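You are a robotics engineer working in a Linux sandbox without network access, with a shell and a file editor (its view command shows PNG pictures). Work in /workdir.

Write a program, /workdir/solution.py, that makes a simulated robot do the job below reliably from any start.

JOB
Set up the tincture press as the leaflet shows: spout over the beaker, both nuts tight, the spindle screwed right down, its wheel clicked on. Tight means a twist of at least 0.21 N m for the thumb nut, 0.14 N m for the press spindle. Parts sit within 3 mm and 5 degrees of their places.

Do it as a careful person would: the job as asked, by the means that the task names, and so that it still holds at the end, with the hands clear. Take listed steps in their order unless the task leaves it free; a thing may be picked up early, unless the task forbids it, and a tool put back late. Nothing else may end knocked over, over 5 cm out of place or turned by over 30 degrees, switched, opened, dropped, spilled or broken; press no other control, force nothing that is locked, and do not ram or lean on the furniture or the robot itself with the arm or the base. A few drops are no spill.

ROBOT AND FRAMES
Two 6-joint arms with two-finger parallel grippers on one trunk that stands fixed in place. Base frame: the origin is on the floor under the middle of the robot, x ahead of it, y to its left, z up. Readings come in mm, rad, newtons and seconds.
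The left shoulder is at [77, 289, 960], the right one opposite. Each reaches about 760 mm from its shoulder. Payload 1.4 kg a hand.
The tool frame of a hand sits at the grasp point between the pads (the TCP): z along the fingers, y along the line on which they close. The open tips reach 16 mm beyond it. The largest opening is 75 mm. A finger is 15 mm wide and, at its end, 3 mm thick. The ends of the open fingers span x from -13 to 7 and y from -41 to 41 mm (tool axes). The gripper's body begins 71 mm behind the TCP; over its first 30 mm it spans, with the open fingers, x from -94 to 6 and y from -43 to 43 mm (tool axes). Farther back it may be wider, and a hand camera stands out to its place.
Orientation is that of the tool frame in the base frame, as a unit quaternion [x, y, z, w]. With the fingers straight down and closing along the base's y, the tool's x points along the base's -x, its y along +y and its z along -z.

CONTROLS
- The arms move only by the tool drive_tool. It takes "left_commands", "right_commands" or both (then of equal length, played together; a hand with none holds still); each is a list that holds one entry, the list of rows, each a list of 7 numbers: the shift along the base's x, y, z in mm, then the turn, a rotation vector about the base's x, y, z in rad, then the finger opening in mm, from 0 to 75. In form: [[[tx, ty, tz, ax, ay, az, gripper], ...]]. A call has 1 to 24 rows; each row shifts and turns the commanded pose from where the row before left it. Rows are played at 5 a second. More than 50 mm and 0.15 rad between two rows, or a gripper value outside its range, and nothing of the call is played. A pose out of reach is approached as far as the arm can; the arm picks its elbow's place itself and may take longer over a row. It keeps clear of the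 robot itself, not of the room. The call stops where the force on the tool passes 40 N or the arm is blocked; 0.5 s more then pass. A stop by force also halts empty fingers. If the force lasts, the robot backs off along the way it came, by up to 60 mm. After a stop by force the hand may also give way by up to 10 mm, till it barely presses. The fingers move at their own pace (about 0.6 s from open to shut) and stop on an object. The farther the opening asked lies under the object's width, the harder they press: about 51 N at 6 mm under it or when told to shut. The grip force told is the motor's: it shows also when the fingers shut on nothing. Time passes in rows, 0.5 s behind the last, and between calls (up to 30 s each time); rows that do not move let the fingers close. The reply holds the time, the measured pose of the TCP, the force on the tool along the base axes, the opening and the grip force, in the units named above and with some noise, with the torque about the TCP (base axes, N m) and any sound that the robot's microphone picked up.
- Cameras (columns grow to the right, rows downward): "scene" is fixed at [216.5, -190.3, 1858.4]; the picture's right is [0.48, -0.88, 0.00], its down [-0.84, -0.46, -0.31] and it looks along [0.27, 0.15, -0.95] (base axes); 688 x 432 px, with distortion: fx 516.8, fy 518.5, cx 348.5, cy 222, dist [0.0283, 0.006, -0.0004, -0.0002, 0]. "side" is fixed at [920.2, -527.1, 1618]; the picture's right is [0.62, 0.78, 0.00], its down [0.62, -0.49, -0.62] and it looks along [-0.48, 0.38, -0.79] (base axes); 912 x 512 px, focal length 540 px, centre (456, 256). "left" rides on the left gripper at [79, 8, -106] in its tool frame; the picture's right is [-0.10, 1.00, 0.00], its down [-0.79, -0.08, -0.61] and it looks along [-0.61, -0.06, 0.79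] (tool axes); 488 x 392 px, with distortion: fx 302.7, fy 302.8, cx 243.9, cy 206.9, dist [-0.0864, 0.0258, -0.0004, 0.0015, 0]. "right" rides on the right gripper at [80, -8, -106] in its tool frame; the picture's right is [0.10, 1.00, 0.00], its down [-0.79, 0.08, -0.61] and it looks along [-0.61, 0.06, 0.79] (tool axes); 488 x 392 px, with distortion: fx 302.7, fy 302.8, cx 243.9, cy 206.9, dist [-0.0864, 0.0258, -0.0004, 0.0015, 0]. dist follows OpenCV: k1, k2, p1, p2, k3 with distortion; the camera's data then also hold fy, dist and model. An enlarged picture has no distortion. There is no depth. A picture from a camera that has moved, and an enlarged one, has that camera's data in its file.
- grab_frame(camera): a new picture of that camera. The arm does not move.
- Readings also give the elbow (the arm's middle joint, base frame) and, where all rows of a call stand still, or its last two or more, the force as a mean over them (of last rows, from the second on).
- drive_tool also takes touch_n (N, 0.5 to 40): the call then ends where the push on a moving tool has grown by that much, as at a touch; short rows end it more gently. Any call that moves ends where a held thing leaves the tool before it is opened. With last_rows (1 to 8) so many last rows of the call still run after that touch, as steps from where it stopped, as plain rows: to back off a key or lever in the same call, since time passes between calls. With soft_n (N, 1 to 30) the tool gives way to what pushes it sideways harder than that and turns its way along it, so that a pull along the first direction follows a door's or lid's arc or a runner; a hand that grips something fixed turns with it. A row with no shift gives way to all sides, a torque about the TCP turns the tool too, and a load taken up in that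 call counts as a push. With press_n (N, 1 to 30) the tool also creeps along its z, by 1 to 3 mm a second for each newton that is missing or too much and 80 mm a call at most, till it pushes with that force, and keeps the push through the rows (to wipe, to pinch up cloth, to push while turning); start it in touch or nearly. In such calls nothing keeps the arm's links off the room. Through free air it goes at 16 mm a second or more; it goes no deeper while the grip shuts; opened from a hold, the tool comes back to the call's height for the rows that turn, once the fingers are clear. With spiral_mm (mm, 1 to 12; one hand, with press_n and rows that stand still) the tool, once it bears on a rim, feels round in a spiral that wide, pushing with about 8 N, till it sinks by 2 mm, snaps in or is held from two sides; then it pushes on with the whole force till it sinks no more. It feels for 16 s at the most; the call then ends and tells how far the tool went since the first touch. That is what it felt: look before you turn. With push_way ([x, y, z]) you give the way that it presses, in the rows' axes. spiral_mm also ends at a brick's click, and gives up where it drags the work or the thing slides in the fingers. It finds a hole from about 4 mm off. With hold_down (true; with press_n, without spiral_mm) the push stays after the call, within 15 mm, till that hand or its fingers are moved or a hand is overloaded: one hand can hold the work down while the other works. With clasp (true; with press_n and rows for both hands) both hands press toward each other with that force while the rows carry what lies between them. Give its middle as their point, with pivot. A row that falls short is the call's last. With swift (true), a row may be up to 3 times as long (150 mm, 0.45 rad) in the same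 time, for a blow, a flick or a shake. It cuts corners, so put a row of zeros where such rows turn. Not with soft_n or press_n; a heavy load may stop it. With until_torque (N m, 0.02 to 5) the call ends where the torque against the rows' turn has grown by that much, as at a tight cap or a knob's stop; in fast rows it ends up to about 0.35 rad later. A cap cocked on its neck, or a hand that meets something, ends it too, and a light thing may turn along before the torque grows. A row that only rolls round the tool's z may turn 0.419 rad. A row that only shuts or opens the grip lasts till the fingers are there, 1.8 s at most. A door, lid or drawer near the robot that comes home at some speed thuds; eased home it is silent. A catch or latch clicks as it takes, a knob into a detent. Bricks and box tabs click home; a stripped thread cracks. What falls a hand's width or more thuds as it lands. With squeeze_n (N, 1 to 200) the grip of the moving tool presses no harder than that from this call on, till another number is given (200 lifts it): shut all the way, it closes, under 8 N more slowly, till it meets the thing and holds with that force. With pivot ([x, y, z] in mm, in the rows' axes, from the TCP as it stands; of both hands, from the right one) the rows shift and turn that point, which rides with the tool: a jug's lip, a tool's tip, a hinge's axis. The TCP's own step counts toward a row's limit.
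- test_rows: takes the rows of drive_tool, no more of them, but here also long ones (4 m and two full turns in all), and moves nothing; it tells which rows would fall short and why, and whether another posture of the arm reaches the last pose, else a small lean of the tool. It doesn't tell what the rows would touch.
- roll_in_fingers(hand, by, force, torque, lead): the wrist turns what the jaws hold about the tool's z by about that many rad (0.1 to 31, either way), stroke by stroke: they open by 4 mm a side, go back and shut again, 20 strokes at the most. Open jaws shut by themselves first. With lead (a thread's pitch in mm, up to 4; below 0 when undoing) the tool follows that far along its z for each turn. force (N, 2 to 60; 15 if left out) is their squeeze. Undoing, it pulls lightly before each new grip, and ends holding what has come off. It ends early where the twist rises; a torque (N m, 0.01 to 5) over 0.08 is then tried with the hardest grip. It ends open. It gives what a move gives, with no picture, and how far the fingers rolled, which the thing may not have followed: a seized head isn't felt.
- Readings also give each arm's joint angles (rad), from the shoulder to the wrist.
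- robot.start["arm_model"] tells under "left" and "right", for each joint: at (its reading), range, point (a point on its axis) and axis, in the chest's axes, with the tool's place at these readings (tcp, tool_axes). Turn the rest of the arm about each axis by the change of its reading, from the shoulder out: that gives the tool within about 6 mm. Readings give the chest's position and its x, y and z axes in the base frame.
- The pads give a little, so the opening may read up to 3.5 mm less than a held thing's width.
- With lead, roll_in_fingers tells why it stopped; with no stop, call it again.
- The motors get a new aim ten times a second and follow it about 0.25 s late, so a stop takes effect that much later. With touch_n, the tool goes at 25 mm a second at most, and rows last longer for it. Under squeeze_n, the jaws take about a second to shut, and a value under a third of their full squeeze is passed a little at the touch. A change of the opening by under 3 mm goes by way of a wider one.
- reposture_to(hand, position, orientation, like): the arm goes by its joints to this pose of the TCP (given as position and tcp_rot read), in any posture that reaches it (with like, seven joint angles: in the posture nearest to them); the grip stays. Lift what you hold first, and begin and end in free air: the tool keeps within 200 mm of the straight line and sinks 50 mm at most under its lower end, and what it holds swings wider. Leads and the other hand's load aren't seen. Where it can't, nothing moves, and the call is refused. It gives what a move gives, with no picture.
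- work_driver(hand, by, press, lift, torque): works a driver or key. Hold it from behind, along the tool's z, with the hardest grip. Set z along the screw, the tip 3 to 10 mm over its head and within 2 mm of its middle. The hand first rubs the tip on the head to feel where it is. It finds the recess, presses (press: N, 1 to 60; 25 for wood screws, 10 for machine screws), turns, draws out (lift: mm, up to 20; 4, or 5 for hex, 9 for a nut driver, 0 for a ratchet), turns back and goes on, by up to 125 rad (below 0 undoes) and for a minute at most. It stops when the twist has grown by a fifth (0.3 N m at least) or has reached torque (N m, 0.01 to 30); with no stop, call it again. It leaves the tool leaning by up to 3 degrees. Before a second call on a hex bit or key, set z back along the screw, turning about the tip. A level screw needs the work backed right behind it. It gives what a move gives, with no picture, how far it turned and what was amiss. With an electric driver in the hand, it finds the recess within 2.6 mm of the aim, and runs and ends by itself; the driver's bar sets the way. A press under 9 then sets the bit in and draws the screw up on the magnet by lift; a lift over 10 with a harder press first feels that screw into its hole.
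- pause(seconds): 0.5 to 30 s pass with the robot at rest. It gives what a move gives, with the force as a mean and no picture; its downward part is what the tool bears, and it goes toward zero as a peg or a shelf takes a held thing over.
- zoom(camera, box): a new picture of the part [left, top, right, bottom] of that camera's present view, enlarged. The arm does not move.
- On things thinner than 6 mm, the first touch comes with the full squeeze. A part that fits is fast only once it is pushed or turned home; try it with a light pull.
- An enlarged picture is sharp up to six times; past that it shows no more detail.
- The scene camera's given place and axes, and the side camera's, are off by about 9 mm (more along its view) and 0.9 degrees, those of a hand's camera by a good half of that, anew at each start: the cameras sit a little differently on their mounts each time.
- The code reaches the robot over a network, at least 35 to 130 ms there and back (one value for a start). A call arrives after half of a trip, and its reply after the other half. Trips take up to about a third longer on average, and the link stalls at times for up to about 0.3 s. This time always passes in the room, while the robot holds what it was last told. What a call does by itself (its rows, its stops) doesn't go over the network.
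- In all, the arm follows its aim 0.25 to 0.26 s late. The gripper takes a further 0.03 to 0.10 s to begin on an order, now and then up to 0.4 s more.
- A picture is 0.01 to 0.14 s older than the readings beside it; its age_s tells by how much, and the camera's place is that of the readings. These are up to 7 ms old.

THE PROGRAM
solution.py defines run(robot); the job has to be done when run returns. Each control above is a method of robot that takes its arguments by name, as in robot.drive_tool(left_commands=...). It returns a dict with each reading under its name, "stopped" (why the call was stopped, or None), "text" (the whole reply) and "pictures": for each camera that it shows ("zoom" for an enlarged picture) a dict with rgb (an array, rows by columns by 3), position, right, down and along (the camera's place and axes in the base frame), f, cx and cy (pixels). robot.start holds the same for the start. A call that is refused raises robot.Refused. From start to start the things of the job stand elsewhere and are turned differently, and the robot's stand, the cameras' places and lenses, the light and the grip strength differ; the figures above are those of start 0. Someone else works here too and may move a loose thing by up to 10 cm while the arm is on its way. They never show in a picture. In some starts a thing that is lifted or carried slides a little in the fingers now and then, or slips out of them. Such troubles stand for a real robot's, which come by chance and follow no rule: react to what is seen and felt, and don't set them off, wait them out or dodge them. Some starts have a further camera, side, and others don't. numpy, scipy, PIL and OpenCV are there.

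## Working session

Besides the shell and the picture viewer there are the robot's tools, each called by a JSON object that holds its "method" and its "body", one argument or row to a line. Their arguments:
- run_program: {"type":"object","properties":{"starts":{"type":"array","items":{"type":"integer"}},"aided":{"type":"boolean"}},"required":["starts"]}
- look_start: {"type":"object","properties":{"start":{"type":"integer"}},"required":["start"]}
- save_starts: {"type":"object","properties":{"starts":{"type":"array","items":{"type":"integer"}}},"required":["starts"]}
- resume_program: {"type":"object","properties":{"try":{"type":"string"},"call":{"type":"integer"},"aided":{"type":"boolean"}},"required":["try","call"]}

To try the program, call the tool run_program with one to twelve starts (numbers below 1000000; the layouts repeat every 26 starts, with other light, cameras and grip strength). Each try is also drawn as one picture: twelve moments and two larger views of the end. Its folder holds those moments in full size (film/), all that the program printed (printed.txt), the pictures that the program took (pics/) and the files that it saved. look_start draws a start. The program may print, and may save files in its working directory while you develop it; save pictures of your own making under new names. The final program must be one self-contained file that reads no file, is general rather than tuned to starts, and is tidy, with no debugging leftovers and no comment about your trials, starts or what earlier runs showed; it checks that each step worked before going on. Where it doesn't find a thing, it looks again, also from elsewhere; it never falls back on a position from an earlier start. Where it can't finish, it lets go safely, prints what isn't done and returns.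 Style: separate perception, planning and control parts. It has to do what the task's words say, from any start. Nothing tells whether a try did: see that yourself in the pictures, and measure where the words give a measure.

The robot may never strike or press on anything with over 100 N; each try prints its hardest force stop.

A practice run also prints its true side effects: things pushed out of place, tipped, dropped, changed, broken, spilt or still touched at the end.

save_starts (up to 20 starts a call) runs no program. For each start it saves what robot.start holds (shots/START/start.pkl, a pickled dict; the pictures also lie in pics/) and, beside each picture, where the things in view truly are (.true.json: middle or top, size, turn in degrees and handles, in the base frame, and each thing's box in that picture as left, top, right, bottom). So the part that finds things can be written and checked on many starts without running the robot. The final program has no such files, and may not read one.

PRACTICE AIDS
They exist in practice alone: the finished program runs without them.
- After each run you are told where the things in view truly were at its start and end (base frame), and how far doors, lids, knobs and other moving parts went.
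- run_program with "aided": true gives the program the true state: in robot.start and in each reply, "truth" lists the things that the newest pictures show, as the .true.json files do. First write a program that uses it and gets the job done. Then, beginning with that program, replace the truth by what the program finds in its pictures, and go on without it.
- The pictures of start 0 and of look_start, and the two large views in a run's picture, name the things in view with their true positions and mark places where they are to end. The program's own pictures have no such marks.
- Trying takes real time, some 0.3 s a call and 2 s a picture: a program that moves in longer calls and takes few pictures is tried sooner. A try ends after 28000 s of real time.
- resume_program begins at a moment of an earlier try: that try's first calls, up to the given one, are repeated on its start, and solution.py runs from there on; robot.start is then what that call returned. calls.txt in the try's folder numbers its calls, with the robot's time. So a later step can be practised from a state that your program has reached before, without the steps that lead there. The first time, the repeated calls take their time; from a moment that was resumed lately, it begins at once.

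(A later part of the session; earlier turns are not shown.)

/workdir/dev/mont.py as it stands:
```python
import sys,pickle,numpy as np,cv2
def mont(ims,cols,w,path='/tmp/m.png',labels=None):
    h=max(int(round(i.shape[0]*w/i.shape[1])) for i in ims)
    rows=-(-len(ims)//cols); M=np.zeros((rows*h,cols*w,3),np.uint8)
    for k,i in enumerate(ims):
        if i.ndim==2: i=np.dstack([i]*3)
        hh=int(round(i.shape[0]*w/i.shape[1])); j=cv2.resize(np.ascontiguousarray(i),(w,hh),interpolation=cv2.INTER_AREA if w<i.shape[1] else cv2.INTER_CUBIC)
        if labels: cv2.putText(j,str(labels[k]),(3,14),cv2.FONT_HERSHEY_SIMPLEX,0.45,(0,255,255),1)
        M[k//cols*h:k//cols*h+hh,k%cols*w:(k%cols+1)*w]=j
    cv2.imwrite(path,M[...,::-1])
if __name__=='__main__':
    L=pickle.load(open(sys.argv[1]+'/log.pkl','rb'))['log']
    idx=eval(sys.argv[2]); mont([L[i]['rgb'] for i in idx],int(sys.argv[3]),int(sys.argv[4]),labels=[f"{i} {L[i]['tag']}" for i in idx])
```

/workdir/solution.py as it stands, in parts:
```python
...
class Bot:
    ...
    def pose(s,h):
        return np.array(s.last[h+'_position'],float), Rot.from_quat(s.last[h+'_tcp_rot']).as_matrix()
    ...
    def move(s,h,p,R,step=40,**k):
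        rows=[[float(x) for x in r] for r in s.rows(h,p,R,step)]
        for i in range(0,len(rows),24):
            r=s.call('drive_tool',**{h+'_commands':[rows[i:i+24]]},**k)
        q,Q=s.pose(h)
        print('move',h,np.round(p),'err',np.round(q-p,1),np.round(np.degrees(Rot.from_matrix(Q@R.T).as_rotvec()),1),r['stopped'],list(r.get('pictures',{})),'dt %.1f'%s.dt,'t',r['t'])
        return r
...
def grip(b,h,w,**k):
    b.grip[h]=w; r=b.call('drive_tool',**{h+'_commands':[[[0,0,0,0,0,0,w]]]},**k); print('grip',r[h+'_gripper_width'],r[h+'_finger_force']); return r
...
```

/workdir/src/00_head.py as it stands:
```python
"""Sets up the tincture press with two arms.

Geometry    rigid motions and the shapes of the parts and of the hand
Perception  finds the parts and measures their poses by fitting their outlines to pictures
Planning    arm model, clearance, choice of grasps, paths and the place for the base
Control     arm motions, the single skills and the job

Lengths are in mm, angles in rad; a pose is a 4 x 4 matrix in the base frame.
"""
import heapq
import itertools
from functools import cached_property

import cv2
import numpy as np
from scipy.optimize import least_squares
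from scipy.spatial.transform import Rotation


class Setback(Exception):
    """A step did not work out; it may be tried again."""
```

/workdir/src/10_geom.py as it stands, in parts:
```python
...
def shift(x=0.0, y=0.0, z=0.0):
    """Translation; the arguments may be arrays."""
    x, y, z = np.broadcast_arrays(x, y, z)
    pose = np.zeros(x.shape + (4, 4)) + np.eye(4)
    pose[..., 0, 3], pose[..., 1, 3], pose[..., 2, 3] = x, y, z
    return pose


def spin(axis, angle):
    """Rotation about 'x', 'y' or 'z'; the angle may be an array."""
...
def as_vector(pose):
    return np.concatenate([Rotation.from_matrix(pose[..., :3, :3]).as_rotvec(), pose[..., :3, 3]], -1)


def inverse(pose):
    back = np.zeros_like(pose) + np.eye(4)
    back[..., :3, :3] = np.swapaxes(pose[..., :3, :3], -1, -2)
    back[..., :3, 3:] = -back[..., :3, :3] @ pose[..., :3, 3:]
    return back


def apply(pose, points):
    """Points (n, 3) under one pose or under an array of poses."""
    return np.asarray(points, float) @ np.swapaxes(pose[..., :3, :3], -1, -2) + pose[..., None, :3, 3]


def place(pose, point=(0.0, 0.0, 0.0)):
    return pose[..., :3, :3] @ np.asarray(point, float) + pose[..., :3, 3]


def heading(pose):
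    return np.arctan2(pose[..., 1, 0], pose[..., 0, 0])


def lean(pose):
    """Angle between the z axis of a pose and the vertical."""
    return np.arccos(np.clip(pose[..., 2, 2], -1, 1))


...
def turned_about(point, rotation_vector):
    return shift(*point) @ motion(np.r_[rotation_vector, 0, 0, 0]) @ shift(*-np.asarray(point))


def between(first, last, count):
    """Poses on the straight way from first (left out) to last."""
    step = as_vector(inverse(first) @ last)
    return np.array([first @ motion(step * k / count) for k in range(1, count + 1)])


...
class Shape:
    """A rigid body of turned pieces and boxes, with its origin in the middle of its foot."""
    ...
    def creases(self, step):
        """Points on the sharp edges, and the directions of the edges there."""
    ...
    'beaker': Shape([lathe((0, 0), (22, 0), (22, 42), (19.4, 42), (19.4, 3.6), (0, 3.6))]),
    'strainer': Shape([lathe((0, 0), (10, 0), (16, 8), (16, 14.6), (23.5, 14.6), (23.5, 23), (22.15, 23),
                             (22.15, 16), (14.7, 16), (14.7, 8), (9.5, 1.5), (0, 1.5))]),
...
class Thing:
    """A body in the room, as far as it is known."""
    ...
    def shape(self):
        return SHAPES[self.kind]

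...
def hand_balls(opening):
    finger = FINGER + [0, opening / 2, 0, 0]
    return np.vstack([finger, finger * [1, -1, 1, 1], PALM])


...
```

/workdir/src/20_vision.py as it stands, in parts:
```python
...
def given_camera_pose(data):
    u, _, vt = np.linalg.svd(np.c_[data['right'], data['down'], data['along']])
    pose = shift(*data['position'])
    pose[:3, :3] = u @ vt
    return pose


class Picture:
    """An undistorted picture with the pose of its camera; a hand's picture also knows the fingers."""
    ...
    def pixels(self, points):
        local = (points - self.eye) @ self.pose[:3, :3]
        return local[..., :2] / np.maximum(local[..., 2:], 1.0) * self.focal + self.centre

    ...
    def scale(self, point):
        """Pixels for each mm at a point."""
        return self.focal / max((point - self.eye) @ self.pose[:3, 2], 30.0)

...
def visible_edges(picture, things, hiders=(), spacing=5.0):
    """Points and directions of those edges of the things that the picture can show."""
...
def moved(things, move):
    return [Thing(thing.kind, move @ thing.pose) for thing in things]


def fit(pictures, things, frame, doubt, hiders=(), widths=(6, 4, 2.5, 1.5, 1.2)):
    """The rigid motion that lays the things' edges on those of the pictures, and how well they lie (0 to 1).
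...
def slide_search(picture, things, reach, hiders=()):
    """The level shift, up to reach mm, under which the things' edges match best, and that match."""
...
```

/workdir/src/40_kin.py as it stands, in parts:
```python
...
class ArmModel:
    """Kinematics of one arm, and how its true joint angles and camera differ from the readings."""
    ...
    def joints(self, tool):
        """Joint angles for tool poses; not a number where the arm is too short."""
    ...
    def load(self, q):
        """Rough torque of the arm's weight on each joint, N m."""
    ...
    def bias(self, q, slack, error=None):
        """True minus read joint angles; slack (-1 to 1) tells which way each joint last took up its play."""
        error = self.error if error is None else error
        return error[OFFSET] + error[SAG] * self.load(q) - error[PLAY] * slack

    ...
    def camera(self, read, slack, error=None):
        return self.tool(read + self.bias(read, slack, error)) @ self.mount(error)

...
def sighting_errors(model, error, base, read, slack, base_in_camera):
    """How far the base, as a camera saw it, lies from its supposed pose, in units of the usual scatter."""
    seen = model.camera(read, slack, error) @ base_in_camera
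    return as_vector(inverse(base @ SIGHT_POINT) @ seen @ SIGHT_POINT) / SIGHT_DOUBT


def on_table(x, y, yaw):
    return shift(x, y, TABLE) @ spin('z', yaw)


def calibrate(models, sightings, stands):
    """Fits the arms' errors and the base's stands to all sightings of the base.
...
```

```bash
cd /workdir && cat > src/50_plan.py <<'EOF'
# ======================================================================================
# Planning: clearance, paths, grasps
# ======================================================================================

SHAPES['trunk'] = Shape(boxes=[((-120, -120, 0), (90, 120, 700))])
TRUNK = Thing('trunk', shift(z=TABLE))
FAR = 50.0


def clearance(things, centres, radii, floor_grace=0.0):
    """Least gap (FAR at most) between each set of balls and the things or the table."""
    radii = np.broadcast_to(radii, centres.shape[:-1])
    gaps = centres[..., 2] - radii - TABLE + floor_grace
    for thing in things:
        near = norm(centres - thing.middle, axis=-1) < thing.shape.radius + radii + FAR
        if near.any():
            gap = thing.shape.distance(apply(inverse(thing.pose), centres[near])) - radii[near]
            gaps[near] = np.minimum(gaps[near], gap + floor_grace * (thing.kind == 'board'))
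    return np.minimum(gaps.min(-1), FAR)


def arm_clearance(model, q, things, opening, load=None, floor_grace=0.0):
    """Clearance of the hand, the forearm and a load (a thing in tool axes) for an array of joint angles."""
    balls = hand_balls(opening)
    if load is not None:
        points = apply(load.pose, load.shape.creases(8.0)[0])
        balls = np.vstack([balls, np.c_[points, np.ones(len(points))]])
    centres, radii = model.balls(q)
    centres = np.concatenate([apply(model.tool(q), balls[:, :3]), centres], -2)
    return clearance(things, centres, np.r_[balls[:, 3], radii], floor_grace)


JOINT_SWEEP = np.array([450.0, 450.0, 350.0, 250.0, 200.0, 110.0])


def plan_path(model, start, goal, gap_of, margin):
    """Joint angles to pass on the way to goal, so that gap_of stays over margin away from both ends."""
    ends = np.array([start, goal])
    end_places, end_gaps = place(model.tool(ends)), gap_of(ends)

    def free(a, b):
        q = a + (b - a) * np.linspace(0, 1, 2 + int(norm((b - a) * JOINT_SWEEP) / 14))[:, None]
        away = norm(place(model.tool(q))[:, None] - end_places, axis=-1)
        return (gap_of(q) >= np.minimum(margin, (end_gaps - 2 + 0.25 * np.maximum(away - 15, 0)).min(1))).all()

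    if free(start, goal):
        return [goal]
    vias = []
    for q in (start, (start + goal) / 2, goal):
        tool = model.tool(q)
        inward = (place(model.root) - place(tool)) * [1, 1, 0]
        for rise, pull in itertools.product((0, 30, 60, 110, 170, 240), (0, 50, 120)):
            vias.append(model.joints(shift(*(rise * UP + pull * inward / norm(inward))) @ tool))
        vias += [np.r_[q[0], posture, np.pi / 2, q[5]] for posture in ((-0.2, 1.7, 1.3), (0.1, 1.2, 1.2), (-0.5, 1.6, 1.3))]
    vias = np.array(vias)
    vias = vias[model.room(vias) > 0.03]
    vias = vias[(gap_of(vias) >= min(margin, end_gaps.min() + 5))]
    nodes = np.vstack([start, goal, vias])
    lengths = norm((nodes[:, None] - nodes) * JOINT_SWEEP, axis=-1) + 30
    queue, done = [(0.0, 0.0, 0, ())], set()
    while queue:
        _, length, node, route = heapq.heappop(queue)
        if node in done or (route and not free(nodes[route[-1]], nodes[node])):
            continue
        if node == 1:
            return list(nodes[[*route[1:], 1]])
        done.add(node)
        for other in set(range(len(nodes))) - done:
            total = length + lengths[node, other]
            heapq.heappush(queue, (total + lengths[other, 1] * (other != 1), total, other, (*route, node)))
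    raise Setback('no free way for the arm')


def plan_base_views(model, base, things, count):
    """Postures from which to look at the base, chosen so that they tell the most about the arm's errors."""
    random = np.random.default_rng(0)
    target = place(base @ SIGHT_POINT)
    away = target - place(model.root)
    yaw, roll, tilt, distance = random.uniform((-2, -0.6, -0.3, 250), (2, 0.6, 1.2, 400), (3000, 4)).T
    tools = spin('z', np.arctan2(-away[1], -away[0]) + yaw) @ spin('x', roll) @ spin('y', np.pi + tilt)
    tools[:, :3, 3] = target - place(tools @ model.mount() @ shift(0, -0.3 * distance, distance))
    q = model.joints(tools)
    q = q[model.room(q) > 0.12][:300]
    q = q[arm_clearance(model, q, things, 75) >= FAR - 5]
    slack = random.choice([-1.0, 1.0], q.shape)
    seen = inverse(model.camera(q, slack)) @ base
    columns = [sighting_errors(model, model.error + 0.01 * step, base, q, slack, seen) for step in np.diag(ERROR_DOUBT)]
    columns += [sighting_errors(model, model.error, base @ step, q, slack, seen)
                for step in (shift(x=0.25), shift(y=0.25), spin('z', 0.001))]
    jacobians = np.stack(columns, -1) * 100
    gains = np.swapaxes(jacobians, 1, 2) @ jacobians
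    known, chosen = np.eye(len(columns)), []
    for _ in range(min(count, len(q))):
        chosen.append(np.linalg.slogdet(known + gains)[1].argmax())
        known += gains[chosen[-1]]
    return list(q[chosen])


class Grip:
    """A way to hold a part: the tool's poses in the part's frame (alike by symmetry), and the width held."""

    def __init__(self, tools, width, cost):
        self.tools, self.width, self.cost = tools, width, cost


def symmetries(kind):
    count = 24 if SHAPES[kind].symmetric else 2 if kind == 'bar' else 1
    return spin('z', np.arange(count) * 2 * np.pi / count)


def pinch(depth, tilt):
    """The tool over a frame whose y is the closing line, with the pads' middle at depth below it."""
    return shift(z=-depth) @ spin('y', np.pi + tilt) @ shift(0.42 * depth - 2, 0, depth - FINGERTIP)


# For round parts: width, upper end of the zone to be held, and depth of the pads' middle below that.
ROUND_GRIPS = {'beaker': (44, 42, 8), 'strainer': (47, 23, 4), 'basket': (58, 56, 8), 'pouch': (46, 44, 5),
               'ram': (21.6, 34, 8), 'sleeve': (19.8, 58, 9), 'nut': (29.6, 16, 5.5), 'spindle': (27.4, 56.8, 5.5),
               'wheel': (55, 20, 5)}
TILTS = np.radians([0, 12, 24, 34, 45, -15, -30])


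def grips(kind):
    """All the ways to hold a part that the hand's shape allows."""
    if kind in ROUND_GRIPS:
        width, top, depth = ROUND_GRIPS[kind]
        sites = [(shift(z=top), depth, width, 0.0)]
    elif kind == 'bar':
        sites = [(shift(z=BAR_TOP), 5.5, 30, 0.0)]
    else:
        sites = [(shift(0, -56, 22.2) @ spin('z', turn), 6, 18.6, 0.0) for turn in (np.pi / 2, -np.pi / 2)]
        sites += [(spin('z', np.radians(where)) @ shift(0, 41.25, 23) @ spin('z', turn), 5, 1.5, 2.0)
                  for where in (-105, -90, -75, -15, 0, 15, 75, 90, 105) for turn in (0, np.pi)]
    found = []
    for (site, depth, width, cost), tilt in itertools.product(sites, TILTS):
        tool = site @ pinch(depth, tilt)
        balls = hand_balls(width + 8)
        if (SHAPES[kind].distance(apply(tool, balls[:, :3])) - balls[:, 3]).min() > 1:
            found.append(Grip(symmetries(kind) @ tool, width, cost + 3 * tilt ** 2 + (tilt < 0)))
    return found


def stance_costs(model, tools, things, opening, backs):
    """Cost of bringing the tool to each pose along a straight way (infinite where it can't be done).

    backs holds the shift from each pose to the beginning of its way.
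    """
    backs = np.broadcast_to(backs, tools[:, :3, 3].shape)
    q = model.joints(np.stack([shift(*(backs * part).T) @ tools for part in (0, 0.25, 0.55, 1)], 1))
    room = model.room(q).min(1)
    costs = np.full(len(tools), np.inf)
    ok = room > 0.03
    if ok.any():
        gap = arm_clearance(model, q[ok], things, opening, floor_grace=4.0).min(1)
        posture = 25 * np.maximum(0.2 - room[ok], 0) + 0.3 * q[ok, 0, 5] ** 2 + (q[ok, 0, 4] - np.pi / 2) ** 2
        costs[ok] = np.where(gap > 1, posture + 30 / np.maximum(gap, 1), np.inf)
    return costs


class Pick:
    """A grasp on a part where it stands: the tool in the part's frame, the way back from it, the opening."""

    def __init__(self, grip, tool, back, opening, cost):
        self.grip, self.tool, self.back, self.opening, self.cost = grip, tool, back, opening, cost


def best_pick(model, part, grip, things):
    """The cheapest way to take the part with this grip, or None."""
    tools, best = part.pose @ grip.tools, None
    upward, axial = np.tile(UP, (len(tools), 1)), -tools[:, :3, 2]
    for way, way_cost in ((upward, 0.0), (axial, 0.5)):
        backs = way * 45 / np.maximum(way[:, 2:], 0.6)
        for spare, spare_cost in ((18, 0.0), (9, 4.0)):
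            opening = min(grip.width + spare, 75.0)
            costs = stance_costs(model, tools, things, opening, backs) + way_cost + spare_cost
            k = costs.argmin()
            if costs[k] < (best.cost if best else np.inf):
                best = Pick(grip, grip.tools[k], backs[k], opening, costs[k])
            if best and best.cost < way_cost + 6:
                return best
    return best


RELEASE_SPARE = 9.0


def best_put(model, kind, tool_in_part, width, goal, rise, things):
    """The cheapest of the part's like poses at goal, reached from rise mm above: (cost, pose)."""
    poses = goal @ symmetries(kind)
    costs = stance_costs(model, poses @ tool_in_part, things, min(width + RELEASE_SPARE, 75), rise * UP)
    return costs.min(), poses[costs.argmin()]


EOF
cat > src/60_arm.py <<'EOF'
# ======================================================================================
# Control: the arms and the cameras
# ======================================================================================

FRICTION_LAG = np.array([4.5, 13, 7, 9, 7, 6]) / 1000
ROWS_A_CALL = 24


class Rig:
    """The robot with its two arms; every reply's readings are passed on to them."""

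    def __init__(self, robot):
        self.robot = robot
        self.arms = {side: Arm(self, side, robot.start) for side in ('left', 'right')}

    def call(self, name, **arguments):
        try:
            reply = getattr(self.robot, name)(**arguments)
        except self.robot.Refused as refusal:
            raise Setback(f'{name} was refused: {refusal}') from None
        D.call(name, arguments, reply) #DBG
        for arm in self.arms.values():
            if f'{arm.side}_position' in reply:
                arm.note(reply)
        return reply

    def zoom(self, camera, pixel, magnification):
        """An enlarged picture round a pixel of the camera's whole view."""
        size = np.array(self.robot.start['pictures'][camera]['rgb'].shape[1::-1])
        half = size / 2 / np.clip(magnification, 1, 6)
        middle = np.clip(pixel, half, size - half)
        box = [int(round(v)) for v in (*(middle - half), *(middle + half))]
        return self.call('zoom', camera=camera, box=box)['pictures']['zoom']


class Arm:
    """Moves one arm to true poses, making up for its calibrated errors and for the friction in its joints."""

    def __init__(self, rig, side, start):
        self.rig, self.side = rig, side
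        self.model = ArmModel(side, shift(*np.round(start['chest position'])))
        self.read, self.slack, self.lead = None, np.zeros(6), np.zeros(6)
        self.note(start)
        self.opening = 75.0
        self.model.given_mount = inverse(self.model.tool(self.read)) @ given_camera_pose(start['pictures'][side])

    def note(self, reply):
        read = np.array(reply[f'{self.side}_joint angles'], float)[[0, 1, 3, 4, 5, 6]]
        places = place(self.model.tool(read + np.vstack([np.zeros(6), np.eye(6) * 1e-4])))
        slope = (places[1:] - places[0]).T / 1e-4
        read += slope.T @ np.linalg.solve(slope @ slope.T + 300 ** 2 * np.eye(3) / 4,
                                          reply[f'{self.side}_position'] - places[0])
        if self.read is not None:
            self.slack = np.clip(self.slack + (read - self.read) / np.maximum(self.model.error[PLAY], 1e-3), -1, 1)
        self.read = read
        self.width = reply[f'{self.side}_gripper_width']
        self.force = np.array(reply[f'{self.side}_contact_force'])
        self.moment = np.array(reply[f'{self.side}_moment'])

    @property
    def q(self):
        return self.read + self.model.bias(self.read, self.slack)

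    @property
    def tool(self):
        return self.model.tool(self.q)

    def steps(self, waypoints, pace):
        """True joint angles for each row: pace mm a row at most, easing in and out."""
        corners = np.vstack([self.q, waypoints])
        marks = np.r_[0, np.cumsum(norm(np.diff(corners, axis=0) * JOINT_SWEEP, axis=1))]
        rows = []
        for a, b, start, stop in zip(corners, corners[1:], marks, marks[1:]):
            fine = self.model.tool(a + (b - a) * np.linspace(0, 1, 5)[:, None])
            change = as_vector(inverse(fine[:-1]) @ fine[1:])
            size = 4 * max(norm(change[:, 3:], axis=1).max(), 340 * norm(change[:, :3], axis=1).max(), 1e-3)
            done = 0.0
            while done < 1:
                here = start + done * (stop - start)
                left = marks[-1] - here
                done = min(1.0, done + min(pace, 12 + here, 4 + 0.55 * left) / size)
                rows.append(a + (b - a) * done)
        return np.array(rows)

    def follow(self, waypoints, pace=40.0, contact=False, **options):
        """Goes through true joint angles. With contact, falling short of them is no surprise."""
        path = self.steps(waypoints, pace)
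        way, mark, aims, ways = np.zeros(6), self.q, [], []
        for q in path:
            moving = abs(q - mark) > 4e-4
            way, mark = np.where(moving, np.sign(q - mark), way), np.where(moving, q, mark)
            slack = np.where(way != 0, way, self.slack)
            read = q - self.model.bias(q - self.model.error[OFFSET], slack)
            aims.append(np.where(way != 0, read, self.read) + FRICTION_LAG * way)
            ways.append(way)
        for first in range(0, len(aims), ROWS_A_CALL):
            chunk = aims[first:first + ROWS_A_CALL]
            before, way = self.read, ways[first + len(chunk) - 1]
            reply = self.drive(self.rows([self.read + self.lead, *chunk]), **options)
            if reply['stopped']:
                self.lead = np.zeros(6)
                if contact:
                    return reply
                raise Setback(f'the {self.side} arm was stopped: {reply["stopped"]}')
            self.lead = chunk[-1] - self.read
            D.track(self, way, before) #DBG
            if not contact:
                self.lead = np.where(way * (self.read - before) > 0.004, FRICTION_LAG * way,
                                     np.clip(self.lead, -FRICTION_LAG, FRICTION_LAG))
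        return reply

    def rows(self, aims):
        tools = self.model.tool(np.array(aims))
        turns = Rotation.from_matrix(tools[1:, :3, :3] @ np.swapaxes(tools[:-1, :3, :3], 1, 2)).as_rotvec()
        shifts = np.diff(tools[:, :3, 3], axis=0)
        turns /= np.maximum(norm(turns, axis=1, keepdims=True) / 0.149, 1)
        shifts /= np.maximum(norm(shifts, axis=1, keepdims=True) / 49.9, 1)
        return np.c_[shifts, turns, np.full(len(turns), self.opening)].tolist()

    def drive(self, rows, **options):
        return self.rig.call('drive_tool', **{f'{self.side}_commands': [rows]}, **options)

    def line(self, goal):
        """Joint angles along the straight way to a tool pose."""
        change = as_vector(inverse(self.tool) @ goal)
        q = self.model.joints(between(self.tool, goal, 1 + int(max(norm(change[3:]) / 12, norm(change[:3]) / 0.1))))
        if self.model.room(q[-1:])[0] < 0 or np.isnan(q).any():
            raise Setback(f'the {self.side} arm does not reach')
        return q

    def move(self, goal, pace=15.0, **options):
        return self.follow(self.line(goal), pace, **options)

    def miss(self, goal):
        """How far the tool is from a pose, mm at the fingers' scale."""
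        change = as_vector(inverse(goal) @ self.tool)
        return norm(change[3:]) + 40 * norm(change[:3])

    def settle(self, goal, within=0.8, tries=2):
        for _ in range(tries):
            if self.miss(goal) > within:
                self.move(goal)

    def set_fingers(self, opening, **options):
        self.opening = float(np.clip(opening, 0, 75))
        before = self.read
        self.drive([[0.0] * 6 + [self.opening]], **options)
        self.lead = self.lead + before - self.read

    def picture(self, point, radius):
        """A picture of the hand's camera that holds a ball round the point."""
        lens = self.rig.robot.start['pictures'][self.side]
        mount = self.model.mount()
        whole = Picture(lens['rgb'], lens['f'], (lens['cx'], lens['cy']), self.tool @ mount)
        data = self.rig.zoom(self.side, whole.pixels(point), whole.size[1] / 2 / (radius * whole.scale(point)))
        return Picture(data['rgb'], data['f'], (data['cx'], data['cy']), self.tool @ mount, mount, self.width)


EOF
cat > dev/dbg.py <<'EOF'
import pickle, time, sys, os
class Dbg:
    def __init__(s): s.n=0; s.k=0; s.t0=time.time(); s.rec=[]; s.tr=[]; s.f=open('log.txt','w'); s.t=0; s.tc={}
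    def call(s,name,args,reply):
        s.n+=1; s.t=reply.get('t',s.t); s.last=reply; s.tc[name]=s.tc.get(name,0)+1
        if 'truth' in reply and reply['truth']: s.truth=reply['truth']
        if reply.get('stopped'): s.p('STOP',name,reply['stopped'])
    def p(s,*a):
        a=[np.round(x,1) if isinstance(x,np.ndarray) else ('%.2f'%x if isinstance(x,float) else x) for x in a]
        print('[%d t%.0f r%.0f]'%(s.n,s.t,time.time()-s.t0),*a,file=s.f,flush=True)
    def track(s,arm,way,before): s.tr.append((s.n,arm.side,way.copy(),arm.read-before,arm.lead.copy(),arm.read.copy()))
    def pic(s,tag,picture,things,hiders=(),**extra):
        s.k+=1
        d=dict(tag=tag,n=s.n,jpg=cv2.imencode('.png',picture.rgb)[1],focal=picture.focal,centre=picture.centre+.5,pose=picture.pose,mount=picture.mount,opening=picture.opening,
               things=[(t.kind,t.pose.copy()) for t in things],hiders=[(t.kind,t.pose.copy()) for t in hiders],truth=getattr(s,'truth',None),**extra)
        with open('pics.pkl','ab') as f: pickle.dump(d,f)
        return '#%d'%(s.k-1)
    def save(s,job,tag):
        st=job.state(); pickle.dump(st,open('ck_%d.pkl'%s.n,'wb')); s.p('CHECKPOINT',tag,s.n); pickle.dump(s.tr,open('track.pkl','wb'))
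np.set_printoptions(suppress=True,linewidth=200)
D=Dbg() if 'NODBG' not in globals() else None
EOF
cat > dev/build.py <<'EOF'
import sys,glob,re
final='--final' in sys.argv
src=''.join(open(f).read() for f in sorted(glob.glob('/workdir/src/*.py')))
if final:
    src=''.join(l for l in src.splitlines(True) if '#DBG' not in l).rstrip('\n')+'\n'
else:
    src+='\n'+open('/workdir/dev/dbg.py').read()
    for a in sys.argv[1:]: src+='\n'+(open(a).read() if a.endswith('.py') else a+'\n')
open('/workdir/solution.py','w').write(src); compile(src,'solution.py','exec'); print(len(src.splitlines()),'lines')
EOF
cat > dev/ld.py <<'EOF'
import glob,pickle,sys,os,time,json
sys.path.insert(0,'/workdir/dev')
NODBG=1
exec(''.join(open(f).read() for f in sorted(glob.glob('/workdir/src/*.py'))))
from mont import mont
np.set_printoptions(suppress=True,linewidth=200,precision=2)
class _N:
    def __getattr__(s,k): return lambda *a,**k:None
D=_N()
def rundir(r):
    return r if os.path.isdir(str(r)) else sorted(glob.glob('/workdir/runs/%s*'%r))[-1]
def pics(r):
    out=[]
    with open(rundir(r)+'/pics.pkl','rb') as f:
        while True:
            try: d=pickle.load(f)
            except EOFError: return out
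            out.append(d)
def P(d): return Picture(cv2.imdecode(d['jpg'],1),d['focal'],d['centre'],d['pose'],d['mount'],d['opening'])
def TH(l): return [Thing(k,p) for k,p in l]
def overlay(pic,things,hiders=(),k=2,col=(0,255,255),im=None):
    if im is None: im=cv2.resize(pic.rgb,None,fx=k,fy=k,interpolation=cv2.INTER_CUBIC)
    if things:
        u=np.round((pic.pixels(visible_edges(pic,things,hiders,spacing=4)[0])+.5)*k-.5).astype(int)
        for x,y in u: im[max(y-1,0):y+1,max(x-1,0):x+1]=col
    return im
def show(r,idx,cols=3,w=488,raw=False):
    L=pics(r); idx=[i for i in idx if i<len(L)]
    mont([overlay(P(L[i]),[] if raw else TH(L[i]['things']),TH(L[i]['hiders'])) for i in idx],cols,w,labels=['%d %s'%(i,L[i]['tag']) for i in idx])
if __name__=='__main__':
    a=sys.argv; show(a[1],eval(a[2]),int(a[3]) if len(a)>3 else 3,int(a[4]) if len(a)>4 else 488,len(a)>5)
EOF
```

```text
(no output)
```

```bash
cd /workdir && cat >> src/50_plan.py <<'EOF'
class Seat:
    """Where a part goes: its pose, how far above that it begins to engage, and what the grip must allow."""

    def __init__(self, pose, entry=0.0, screwed=False):
        self.pose, self.entry, self.screwed = pose, entry, screwed
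        self.hover = entry + (9.0 if entry else 14.0)


def finishing_grips(models, kind, seat, things):
    """(cost, side, grip) for each way in which an arm can set a part of this kind into the seat."""
    found = []
    for (side, model), grip in itertools.product(models.items(), grips(kind)):
        if not seat.screwed or grip.tools[0, 2, 2] < -0.999:
            cost = best_put(model, kind, grip.tools[0], grip.width, seat.pose, seat.hover + 4, things)[0]
            if cost < np.inf:
                found.append((cost + grip.cost, side, grip))
    return sorted(found, key=lambda entry: entry[0])


def cheapest_pick(models, part, choices, things):
    """Of the choices (cost, side, grip), the one that is cheapest with its pick: (cost, side, pick) or None."""
    best = None
    for cost, side, grip in choices:
        if best and cost + 0.6 >= best[0]:
            break
        pick = best_pick(models[side], part, grip, things)
        if pick and (best is None or cost + pick.cost < best[0]):
            best = cost + pick.cost, side, pick
    return best


def free_spots(kind, things):
    """Level places on and between the boards with room for a part, and the gap round each."""
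    boards = [thing for thing in things if thing.kind == 'board']
    corners = np.vstack([apply(board.pose, [(x, y, 0) for x in (-125, 125) for y in (-160, 160)]) for board in boards])
    hull = cv2.convexHull(corners[:, :2].astype(np.float32))
    low, high = corners.min(0), corners.max(0)
    spots = np.array([(x, y, TABLE) for x in np.arange(low[0], high[0], 15) for y in np.arange(low[1], high[1], 15)])
    reach = SHAPES[kind].spread
    level = np.array([cv2.pointPolygonTest(hull, (x, y), True) for x, y, _ in spots]) > reach + 15
    for board in boards:
        inside = ([125, 160] - abs(apply(inverse(board.pose), spots)[:, :2])).min(1)
        spots[inside > 0, 2] = BOARD_TOP
        level &= abs(inside) > reach + 10
    spots, gaps = spots[level], np.full(level.sum(), 70.0 + reach)
    for thing, height in itertools.product(things, (10, 40)):
        if thing.kind != 'board':
            gaps = np.minimum(gaps, thing.shape.distance(apply(inverse(thing.pose), spots + height * UP)))
    return spots[gaps > reach + 16], gaps[gaps > reach + 16] - reach


def plan_regrasp(models, part, finishers, things, spot_cost=None):
    """Where to set the part down so that a finishing grip can take it from there: (cost, side, pick, pose)."""
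    picks = [(side, best_pick(model, part, grip, things)) for side, model in models.items() for grip in grips(part.kind)]
    picks = sorted(((pick.cost + pick.grip.cost, side, pick) for side, pick in picks if pick), key=lambda entry: entry[0])
    if not picks or not finishers:
        return None
    spots, gaps = free_spots(part.kind, things)
    costs = 100 / gaps + norm(spots - part.middle, axis=1) / 400 + (spot_cost(spots) if spot_cost else 0)
    for side in (picks[0][1], finishers[0][1]):
        costs += (np.maximum(abs(norm((spots - place(models[side].root))[:, :2], axis=1) - 370) - 60, 0) / 50) ** 2
    yaws = np.arange(1 if part.shape.symmetric else 8) * 2 * np.pi / 8 / len(symmetries(part.kind))
    best = None
    for attempt in range(10):
        if not len(costs) or costs.min() == np.inf or (best and attempt > 1):
            break
        k = costs.argmin()
        for pose in shift(*spots[k]) @ spin('z', yaws):
            second = cheapest_pick(models, Thing(part.kind, pose), finishers, things)
            for cost, side, pick in picks if second else ():
                cost += second[0] + costs[k]
                if best and cost >= best[0]:
                    break
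                cost += best_put(models[side], part.kind, pick.tool, pick.grip.width, pose, 20, things)[0]
                if cost < (best[0] if best else np.inf):
                    best = cost, side, pick, pose
        costs[norm(spots - spots[k], axis=1) < 50] = np.inf
    return best


EOF
sed -i 's/^from functools import cached_property/from functools import cache, cached_property/' src/00_head.py
sed -i 's/^def grips(kind):/@cache\ndef grips(kind):/' src/50_plan.py
cat > src/70_job.py <<'EOF'
# ======================================================================================
# Control: the skills and the job
# ======================================================================================

SQUEEZE = {'beaker': 25, 'strainer': 18, 'pan': 45, 'basket': 25, 'pouch': 20, 'ram': 30, 'sleeve': 30, 'bar': 50,
           'nut': 30, 'spindle': 30, 'wheel': 40}


class Job:
    def __init__(self, robot):
        self.rig = Rig(robot)
        self.arms = self.rig.arms
        self.models = {side: arm.model for side, arm in self.arms.items()}
        self.things, self.press, self.base = [], [], None
        self.sightings, self.stands = [], []
        self.load = self.grip = None

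    def state(self): #DBG
        return dict(things=[(t.kind, t.pose) for t in self.things], press=[self.things.index(t) for t in self.press], sightings=self.sightings, stands=self.stands, #DBG
                    arms={s: (a.model.error, a.model.given_mount, a.slack, a.lead, a.opening) for s, a in self.arms.items()}, #DBG
                    load=self.load and (self.load.kind, self.load.pose), grip=self.grip and (self.grip.tools, self.grip.width, self.grip.cost)) #DBG

    def obstacles(self, *left_out):
        return [thing for thing in self.things if thing not in left_out] + [TRUNK]

    # ---- getting about

    def travel(self, arm, goal, opening=None, margin=22.0):
        """Takes the arm, with what it holds, round all things to the joint angles goal."""
        things = self.obstacles()
        arm.opening = arm.opening if opening is None else opening
        width = arm.width if self.load else max(arm.opening, arm.width)
        path = plan_path(arm.model, arm.q, goal, lambda q: arm_clearance(arm.model, q, things, width, self.load), margin)
        arm.follow(path, 32.0 if self.load else 45.0)

    def park(self, arm):
        """Swings the arm aside, out of the other's way and out of the scene camera's view."""
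        goal = np.array([-2.2, -0.2, 1.65, 1.4, np.pi / 2, 0.0])
        if abs(arm.q - goal).max() > 0.2:
            self.travel(arm, goal)

    def use(self, side):
        for arm in self.arms.values():
            if arm.side != side:
                self.park(arm)
        return self.arms[side]

    # ---- calibration

    def sight_base(self, arm, reach):
        """Measures the base with the hand's camera and calibrates anew; tells whether the base was found."""
        picture = arm.picture(place(self.base.pose @ SIGHT_POINT), 110 + reach)
        hiders = [thing for thing in self.things if thing not in self.press]
        found = moved(self.press, slide_search(picture, self.press, reach, hiders)[0])
        move, score = fit([picture], found, found[0].pose @ SIGHT_POINT, [0.1] * 3 + [20] * 3, hiders,
                          (8, 6, 6, 4, 4, 2.5, 1.5, 1.2))
        D.p('sight', arm.side, score, as_vector(inverse(self.base.pose) @ move @ found[0].pose) * [1e3, 1e3, 1e3, 1, 1, 1], D.pic('sight', picture, moved(found, move), hiders)) #DBG
        if score < 0.3:
            return False
        seen = inverse(picture.pose) @ move @ found[0].pose
        self.sightings.append((arm.side, len(self.stands) - 1, arm.read, arm.slack, seen))
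        self.shift_press(on_table(*calibrate(self.models, self.sightings, self.stands)[-1]) @ inverse(self.base.pose))
        return True

    def shift_press(self, move):
        for thing in self.press:
            thing.pose = move @ thing.pose

    def calibrate_arms(self):
        self.stands.append((*place(self.base.pose)[:2], heading(self.base.pose)))
        for side in self.arms:
            arm, seen = self.use(side), 0
            views = plan_base_views(arm.model, self.base.pose, self.obstacles(), 7)
            while views:
                view = views.pop(int(np.argmin([norm((q - arm.q) * JOINT_SWEEP) for q in views])))
                self.travel(arm, view, margin=40)
                seen += self.sight_base(arm, (70, 40, 25)[min(seen, 2)])
            if seen < 4:
                raise Setback(f'the {side} camera does not find the base')
        D.p('cal', {s: np.round(m.error * np.r_[[1e3] * 9, 1, 1, 1, [1e3] * 12], 1).tolist() for s, m in self.models.items()}, place(self.base.pose), np.degrees(heading(self.base.pose))) #DBG

    # ---- taking

    def inspect(self, arm, part):
        """Measures a loose part from close by; tells whether it is there."""
        picture = arm.picture(part.middle, part.shape.radius + 22)
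        hiders = [thing for thing in self.things if thing is not part and thing.kind != 'board']
        pose, score = locate(picture, part, hiders)
        D.p('inspect', part.kind, score, 'shift', place(pose) - place(part.pose), 'at', place(pose), 'lean', np.degrees(lean(pose)), D.pic(part.kind, picture, [Thing(part.kind, pose)], hiders)) #DBG
        if score < 0.25:
            return False
        part.pose = pose
        return True

    def take(self, side, part, pick):
        arm, things = self.use(side), self.obstacles(part)
        D.p('take', part.kind, side, 'cost', pick.cost, 'tilt', np.degrees(np.pi - lean(pick.tool)), 'open', pick.opening, 'back', pick.back) #DBG
        for _ in range(3):
            self.travel(arm, arm.model.joints(shift(*pick.back) @ part.pose @ pick.tool), pick.opening)
            if not self.inspect(arm, part):
                raise Setback(f'the {part.kind} is not where it was')
            pick = best_pick(arm.model, part, pick.grip, things)
            if pick is None:
                raise Setback(f'the {part.kind} cannot be taken as planned')
            tool = part.pose @ pick.tool
            if arm.miss(shift(*pick.back) @ tool) < 25:
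                break
        arm.opening = pick.opening
        above = arm.model.joints(np.array([shift(*pick.back * share) @ tool for share in (0.9, 0.6, 0.3, 0)]))
        arm.follow(above, 14.0)
        D.p('miss', as_vector(inverse(tool) @ arm.tool) * [1e3, 1e3, 1e3, 1, 1, 1]) #DBG
        arm.settle(tool)
        D.p('miss', as_vector(inverse(tool) @ arm.tool) * [1e3, 1e3, 1e3, 1, 1, 1]) #DBG
        arm.set_fingers(0, squeeze_n=SQUEEZE[part.kind])
        D.p('width', arm.width, pick.grip.width) #DBG
        self.things.remove(part)
        self.load, self.grip = Thing(part.kind, inverse(arm.tool) @ part.pose), pick.grip
        self.load.pose = inverse(pick.tool)
        arm.move(shift(*pick.back * 0.7) @ tool)
        self.check_load(arm, self.load_picture(arm))
        return arm

    def load_picture(self, arm):
        return arm.picture(place(arm.tool @ self.load.pose, self.load.shape.middle), self.load.shape.radius + 12)

    def check_load(self, arm, picture):
        """Measures how the held part lies in the fingers."""
        held = Thing(self.load.kind, arm.tool @ self.load.pose)
        move, score = fit([picture], [held], arm.tool @ shift(z=8), (0.04, 0.1, 0.04, 2.5, 1.5, 2.5), widths=(9, 6, 4, 2.5, 1.5, 1.2))
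        D.p('load', score, as_vector(inverse(arm.tool @ shift(z=8)) @ move @ arm.tool @ shift(z=8)) * [1e3, 1e3, 1e3, 1, 1, 1], 'w', arm.width, D.pic('load', picture, moved([held], move))) #DBG
        self.load.pose = inverse(arm.tool) @ move @ held.pose
        return score

    # ---- putting

    def bring(self, arm, seat):
        """Carries the load to hover over the seat; returns the part's pose there, of its like poses."""
        grip = inverse(self.load.pose)
        cost, pose = best_put(arm.model, self.load.kind, grip, self.grip.width, seat.pose, seat.hover + 4, self.obstacles())
        D.p('bring', cost) #DBG
        if cost == np.inf:
            raise Setback(f'the {self.load.kind} cannot be put down as it is held')
        self.travel(arm, arm.model.joints(shift(z=seat.hover + 4) @ pose @ grip))
        return pose

    def let_go(self, arm, pose):
        """Opens the fingers and draws the hand back from the part, which now has this pose."""
        arm.move(arm.tool)
        arm.set_fingers(self.grip.width + RELEASE_SPARE)
        part, self.load = Thing(self.load.kind, pose), None
        for back in (35 * UP, -40 * arm.tool[:3, 2], 22 * UP):
            goal = shift(*back) @ arm.tool
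            if arm.model.room(arm.model.joints(goal[None]))[0] > 0.02:
                arm.move(goal)
                break
        self.things.append(part)
        return part

    def set_down(self, arm, pose):
        pose = self.bring(arm, Seat(pose))
        self.check_load(arm, self.load_picture(arm))
        arm.move(shift(z=-2) @ pose @ inverse(self.load.pose), 6.0, contact=True)
        D.p('down', place(arm.tool @ self.load.pose) - place(pose)) #DBG
        return self.let_go(arm, pose)

    def align(self, arm, pose, height):
        """Brings the load, by sight, to height over its pose on the press; returns that pose as this arm has it."""
        local = pose
        for _ in range(4):
            held = Thing(self.load.kind, arm.tool @ self.load.pose)
            close = arm.picture(held.middle - 8 * UP, held.shape.radius + 20)
            self.check_load(arm, close)
            held.pose = arm.tool @ self.load.pose
            wide = arm.picture(held.middle, 500)
            drift = local @ inverse(pose)
            move, score = fit([close, wide], moved(self.press, drift), local, [0.008] * 3 + [2.5] * 3, [held])
            local = move @ local
            goal = shift(z=height) @ local @ inverse(self.load.pose)
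            off = as_vector(inverse(local) @ held.pose)
            D.p('align', score, 'drift', place(local) - place(pose), 'off', off * [1e3, 1e3, 1e3, 1, 1, 1], D.pic('close', close, moved(self.press, move @ drift) + [held]), D.pic('wide', wide, moved(self.press, move @ drift) + [held])) #DBG
            if norm(off[3:5]) < 0.5 and norm(off[:3]) < 0.015:
                break
            arm.move(goal)
        return local

    def fetch(self, part, seat):
        """Takes the part in a grip that can finish at the seat, setting it down elsewhere first if need be."""
        for _ in range(3):
            things = self.obstacles(part)
            finishers = finishing_grips(self.models, part.kind, seat, things)
            direct = cheapest_pick(self.models, part, finishers, things)
            if direct:
                return self.take(direct[1], part, direct[2])
            detour = plan_regrasp(self.models, part, finishers, things)
            if not detour:
                break
            D.p('regrasp at', place(detour[3])) #DBG
            part = self.set_down(self.take(detour[1], part, detour[2]), detour[3])
        raise Setback(f'no way to take the {part.kind}')


EOF
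cat >> src/20_vision.py <<'EOF'
def locate(picture, part, hiders):
    """Pose of a loose part near its supposed place, and how well it fits."""
    foot = place(part.pose)
    upright = shift(*foot) @ spin('z', heading(part.pose))
    guesses = [part.pose] + [turned_about(foot, 0.33 * np.array([np.cos(a), np.sin(a), 0])) @ upright
                             for a in np.arange(6) * np.pi / 3]
    best = part.pose, 0.0
    for guess in guesses:
        guess = slide_search(picture, [Thing(part.kind, guess)], 20, hiders)[0] @ guess
        move, score = fit([picture], [Thing(part.kind, guess)], guess @ shift(*part.shape.middle),
                          (0.1, 0.1, 0.1, 6, 6, 4), hiders, (8, 6, 4, 4, 2.5, 1.5, 1.2))
        if score > best[1] + 0.02:
            best = move @ guess, score
    return best


EOF
cat > dev/hcommon.py <<'EOF'
import json,glob,traceback
KIND={'press base':'base','porcelain beaker':'beaker','little strainer':'strainer','drip pan':'pan','punched basket':'basket','herb pouch':'pouch','wooden ram':'ram','spacer sleeve':'sleeve','cross bar':'bar','thumb nut':'nut','press spindle':'spindle','hand wheel':'wheel','basket parts board':'board','screw parts board':'board'}
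def from_truth(ts):
    out=[]
    for t in ts:
        k=KIND.get(t['name'])
        if not k: continue
        p=shift(*t['centre'][:2],740 if k in('board','base') else t['foot_top_z'][0])@spin('z',np.radians(t['yaw']))
        if k=='pan': p=p@shift(y=12.3)
        if k=='bar': pass
        out.append(Thing(k,p))
    return out
def layout_truth(s):
    T={}
    for f in glob.glob(f'/workdir/shots/{s%26}/pics/*.true.json'):
        for t in json.load(open(f))['things']: T[(t['name'],tuple(t['centre']))]=t
    return list(T.values())
def start_no(): return int(os.getcwd().split('start')[-1].split('_')[0].split('/')[0])
def restore(job,path):
    st=pickle.load(open(path,'rb')); job.things=[Thing(k,p) for k,p in st['things']]; job.press=[job.things[i] for i in st['press']]; job.base=job.press[0]
    job.sightings,job.stands=st['sightings'],st['stands']
    for s,a in job.arms.items(): a.model.error,a.model.given_mount,a.slack,a.lead,a.opening=st['arms'][s]
    job.load=st['load'] and Thing(*st['load']); job.grip=st['grip'] and Grip(*st['grip']); D.n=int(path.split('ck_')[-1][:-4])
    for k,v in st.get('extra',{}).items(): setattr(job,k,v)
def side_look(job,point,tag,things=()):
    lens=job.rig.robot.start['pictures']['side']; w=Picture(lens['rgb'],lens['f'],(lens['cx'],lens['cy']),given_camera_pose(lens))
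    d=job.rig.zoom('side',w.pixels(point),6); return D.pic(tag,Picture(d['rgb'],d['f'],(d['cx'],d['cy']),w.pose),things)
def true_of(job,kind,near):
    c=[t for t in D.truth if KIND.get(t['name'])==kind]
    if c: t=min(c,key=lambda t:norm(np.array(t['centre'])-near)); return t['centre'],t['foot_top_z'],'yaw',t['yaw'],'tilt',t['tilt']
EOF
cat > dev/h1.py <<'EOF'
def run(robot):
  try:
    job=Job(robot); job.things=from_truth(layout_truth(start_no())); job.base=[t for t in job.things if t.kind=='base'][0]; job.press=[job.base]
    job.calibrate_arms(); D.save(job,'cal')
    B=lambda x,y,z: job.base.pose@shift(x,y,z)
    for kind,xyz,entry in [('beaker',(0,RING_Y,PLATE),5.7),('strainer',(0,RING_Y,39.2),14.6),('pan',(0,POST_Y,69),6),('basket',(0,POST_Y,78),14),('pouch',(0,POST_Y,102),32),('ram',(0,POST_Y,124),10),
        ('sleeve',(POST_X,POST_Y,SHOULDER),85.2),('sleeve',(-POST_X,POST_Y,SHOULDER),85.2),('bar',(0,POST_Y,161.8),27.2)]:
        part=[t for t in job.things if t.kind==kind and t not in job.press][0]; seat=Seat(B(*xyz),entry)
        arm=job.fetch(part,seat); pose=job.bring(arm,seat); local=job.align(arm,pose,seat.hover)
        side_look(job,place(local)+[0,0,entry+15],'hover '+kind)
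        for z in ([entry-6] if entry>12 else [])+[-2]:
            arm.move(shift(z=z)@local@inverse(job.load.pose),6.0,contact=True)
            D.p('descent',z,as_vector(inverse(local)@arm.tool@job.load.pose)*[1e3,1e3,1e3,1,1,1],arm.force)
        part=job.let_go(arm,pose if kind!='pouch' else B(0,POST_Y,80)); job.press.append(part)
        side_look(job,part.middle,'set '+kind); D.p('TRUE',true_of(job,kind,part.middle),'want',part.middle); D.save(job,kind)
  except Exception: D.p(traceback.format_exc())
  print(D.n,D.t,time.time()-D.t0,D.tc)
EOF
python3 dev/build.py dev/hcommon.py dev/h1.py && python3 - <<'EOF'
exec(open('/workdir/dev/ld.py').read().split("if __name__")[0]); exec(open('/workdir/dev/hcommon.py').read())
st=pickle.load(open('/workdir/shots/1/start.pkl','rb'))
class R: start=st
job=Job(R); job.things=from_truth(layout_truth(1)); job.base=job.things[0]; print(job.base.kind)
t=time.time(); v=plan_base_views(job.models['left'],job.base.pose,job.obstacles(),7); print(np.array(v),time.time()-t)
g=np.array([-2.2, -0.2, 1.65, 1.4, np.pi / 2, 0.0]); print(job.models['left'].tool(g))
a=job.arms['left']; print(len(a.steps([g],45)))
for k in ROUND_GRIPS.keys()|{'bar','pan'}: print(k,len(grips(k)),end=' ')
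B=lambda x,y,z: job.base.pose@shift(x,y,z)
job.press=[job.base]
for kind,xyz,entry in [('beaker',(0,RING_Y,PLATE),5.7),('strainer',(0,RING_Y,39.2),14.6),('pan',(0,POST_Y,69),6),('basket',(0,POST_Y,78),14),('pouch',(0,POST_Y,102),32),('ram',(0,POST_Y,124),10),
        ('sleeve',(POST_X,POST_Y,SHOULDER),85.2),('sleeve',(-POST_X,POST_Y,SHOULDER),85.2),('bar',(0,POST_Y,161.8),27.2)]:
    t=time.time(); part=[t for t in job.things if t.kind==kind and t not in job.press][0]; seat=Seat(B(*xyz),entry); th=job.obstacles(part)
    f=finishing_grips(job.models,kind,seat,th); d=cheapest_pick(job.models,part,f,th)
    print(kind,len(f),d and (round(d[0],1),d[1],np.degrees(np.pi-lean(d[2].tool)).round(),d[2].opening,d[2].grip.width),round(time.time()-t,1))
    if not d: r=plan_regrasp(job.models,part,f,th); print(r and (r[0],r[1],place(r[3])),time.time()-t)
    part.pose=seat.pose; job.press.append(part)
EOF
```

```text
1317 lines
base
[[-0.02  0.41  1.68  1.41  0.81  0.94]
 [ 0.72 -0.72  2.4   0.85  1.51 -1.36]
 [ 0.86  0.22  1.44  1.41  1.65  1.87]
 [-0.74  0.3   2.39  1.39  0.61  0.11]
 [ 0.68  0.27  1.45  1.38  1.42 -1.58]
 [-0.06 -1.08  2.84  0.79  0.79  1.7 ]
 [ 0.84  0.1   1.57  1.33  1.62  1.63]] 0.26154351234436035
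[[   0.56   -0.81   -0.17  -75.63]
 [  -0.77   -0.59    0.23  486.34]
 [  -0.29    0.     -0.96 1065.02]
 [   0.      0.      0.      1.  ]]
19
strainer 7 nut 7 wheel 7 ram 7 basket 7 bar 7 pouch 7 spindle 7 beaker 7 sleeve 7 pan 82 beaker 12 (np.float64(3.9), 'left', np.float64(12.0), 62, 44) 0.5
strainer 11 (np.float64(6.5), 'left', np.float64(0.0), 65, 47) 0.7
pan 31 (np.float64(4.4), 'left', np.float64(0.0), 36.6, 18.6) 0.8
basket 12 (np.float64(2.8), 'left', np.float64(0.0), 75.0, 58) 0.4
pouch 9 (np.float64(36.9), 'left', np.float64(34.0), 64, 46) 0.5
ram 0 None 0.4
None 0.5951499938964844
sleeve 11 (np.float64(5.1), 'right', np.float64(15.0), 37.8, 19.8) 0.2
sleeve 9 (np.float64(5.9), 'right', np.float64(30.0), 37.8, 19.8) 0.3
bar 5 (np.float64(7.9), 'right', np.float64(15.0), 48, 30) 0.1
```

```bash
cd /workdir && sed -i "s/('pouch',(0,POST_Y,102),32)/('pouch',(0,POST_Y,104),30)/" dev/h1.py && python3 dev/build.py dev/hcommon.py dev/h1.py
```

```text
1317 lines
```

{"method": "run_program", "body": {
  "starts": [1],
  "aided": true
}}

```text
start 1: the program ran to its end; ended at 143 s after 65 calls; force stops 0; side effects: none; picture: runs/013_start1/film.png
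truly, at the start (base frame, mm): press base middle [314.0, 43.0, 834.0], turned -83.0 degrees; porcelain beaker middle [360.0, 198.0, 769.0], turned -25.0 degrees; little strainer middle [293.0, -99.0, 751.0], turned -165.0 degrees; drip pan middle [497.0, 83.0, 751.0], turned -68.0 degrees; punched basket middle [300.0, 411.0, 776.0], turned -38.0 degrees; herb pouch middle [661.0, 271.0, 762.0], turned 147.0 degrees; wooden ram middle [440.0, 228.0, 765.0], turned -147.0 degrees; spacer sleeve middle [525.0, -300.0, 777.0], turned 72.0 degrees; spacer sleeve middle [454.0, -437.0, 769.0], turned 147.0 degrees; cross bar middle [468.0, -112.0, 750.0], turned -2.0 degrees; thumb nut middle [266.0, -217.0, 756.0], turned -41.0 degrees; thumb nut middle [368.0, -283.0, 756.0], turned 99.0 degrees; press spindle middle [547.0, -416.0, 781.0], turned 165.0 degrees; hand wheel middle [257.0, -351.0, 760.0], turned -80.0 degrees; screw parts board middle [411.0, -290.0, 756.0], turned -91.0 degrees; basket parts board middle [421.0, 321.0, 752.0], turned -90.0 degrees
truly, at the end (base frame, mm): press base middle [314.0, 43.0, 834.0], turned -83.0 degrees; porcelain beaker middle [275.0, 38.0, 775.0], turned -172.0 degrees; little strainer middle [293.0, -99.0, 751.0], turned -165.0 degrees; drip pan middle [497.0, 83.0, 751.0], turned -68.0 degrees; punched basket middle [300.0, 411.0, 776.0], turned -38.0 degrees; herb pouch middle [661.0, 271.0, 762.0], turned 147.0 degrees; wooden ram middle [440.0, 228.0, 765.0], turned -147.0 degrees; spacer sleeve middle [525.0, -300.0, 777.0], turned 72.0 degrees; spacer sleeve middle [454.0, -437.0, 769.0], turned 147.0 degrees; cross bar middle [468.0, -112.0, 750.0], turned -2.0 degrees; thumb nut middle [266.0, -217.0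, 756.0], turned -41.0 degrees; thumb nut middle [368.0, -283.0, 756.0], turned 99.0 degrees; press spindle middle [547.0, -416.0, 781.0], turned 165.0 degrees; hand wheel middle [257.0, -351.0, 760.0], turned -80.0 degrees; basket parts board middle [421.0, 321.0, 752.0], turned -90.0 degrees; screw parts board middle [411.0, -290.0, 756.0], turned -91.0 degrees
65 142.9 172.83035588264465 {'drive_tool': 39, 'zoom': 26}
```

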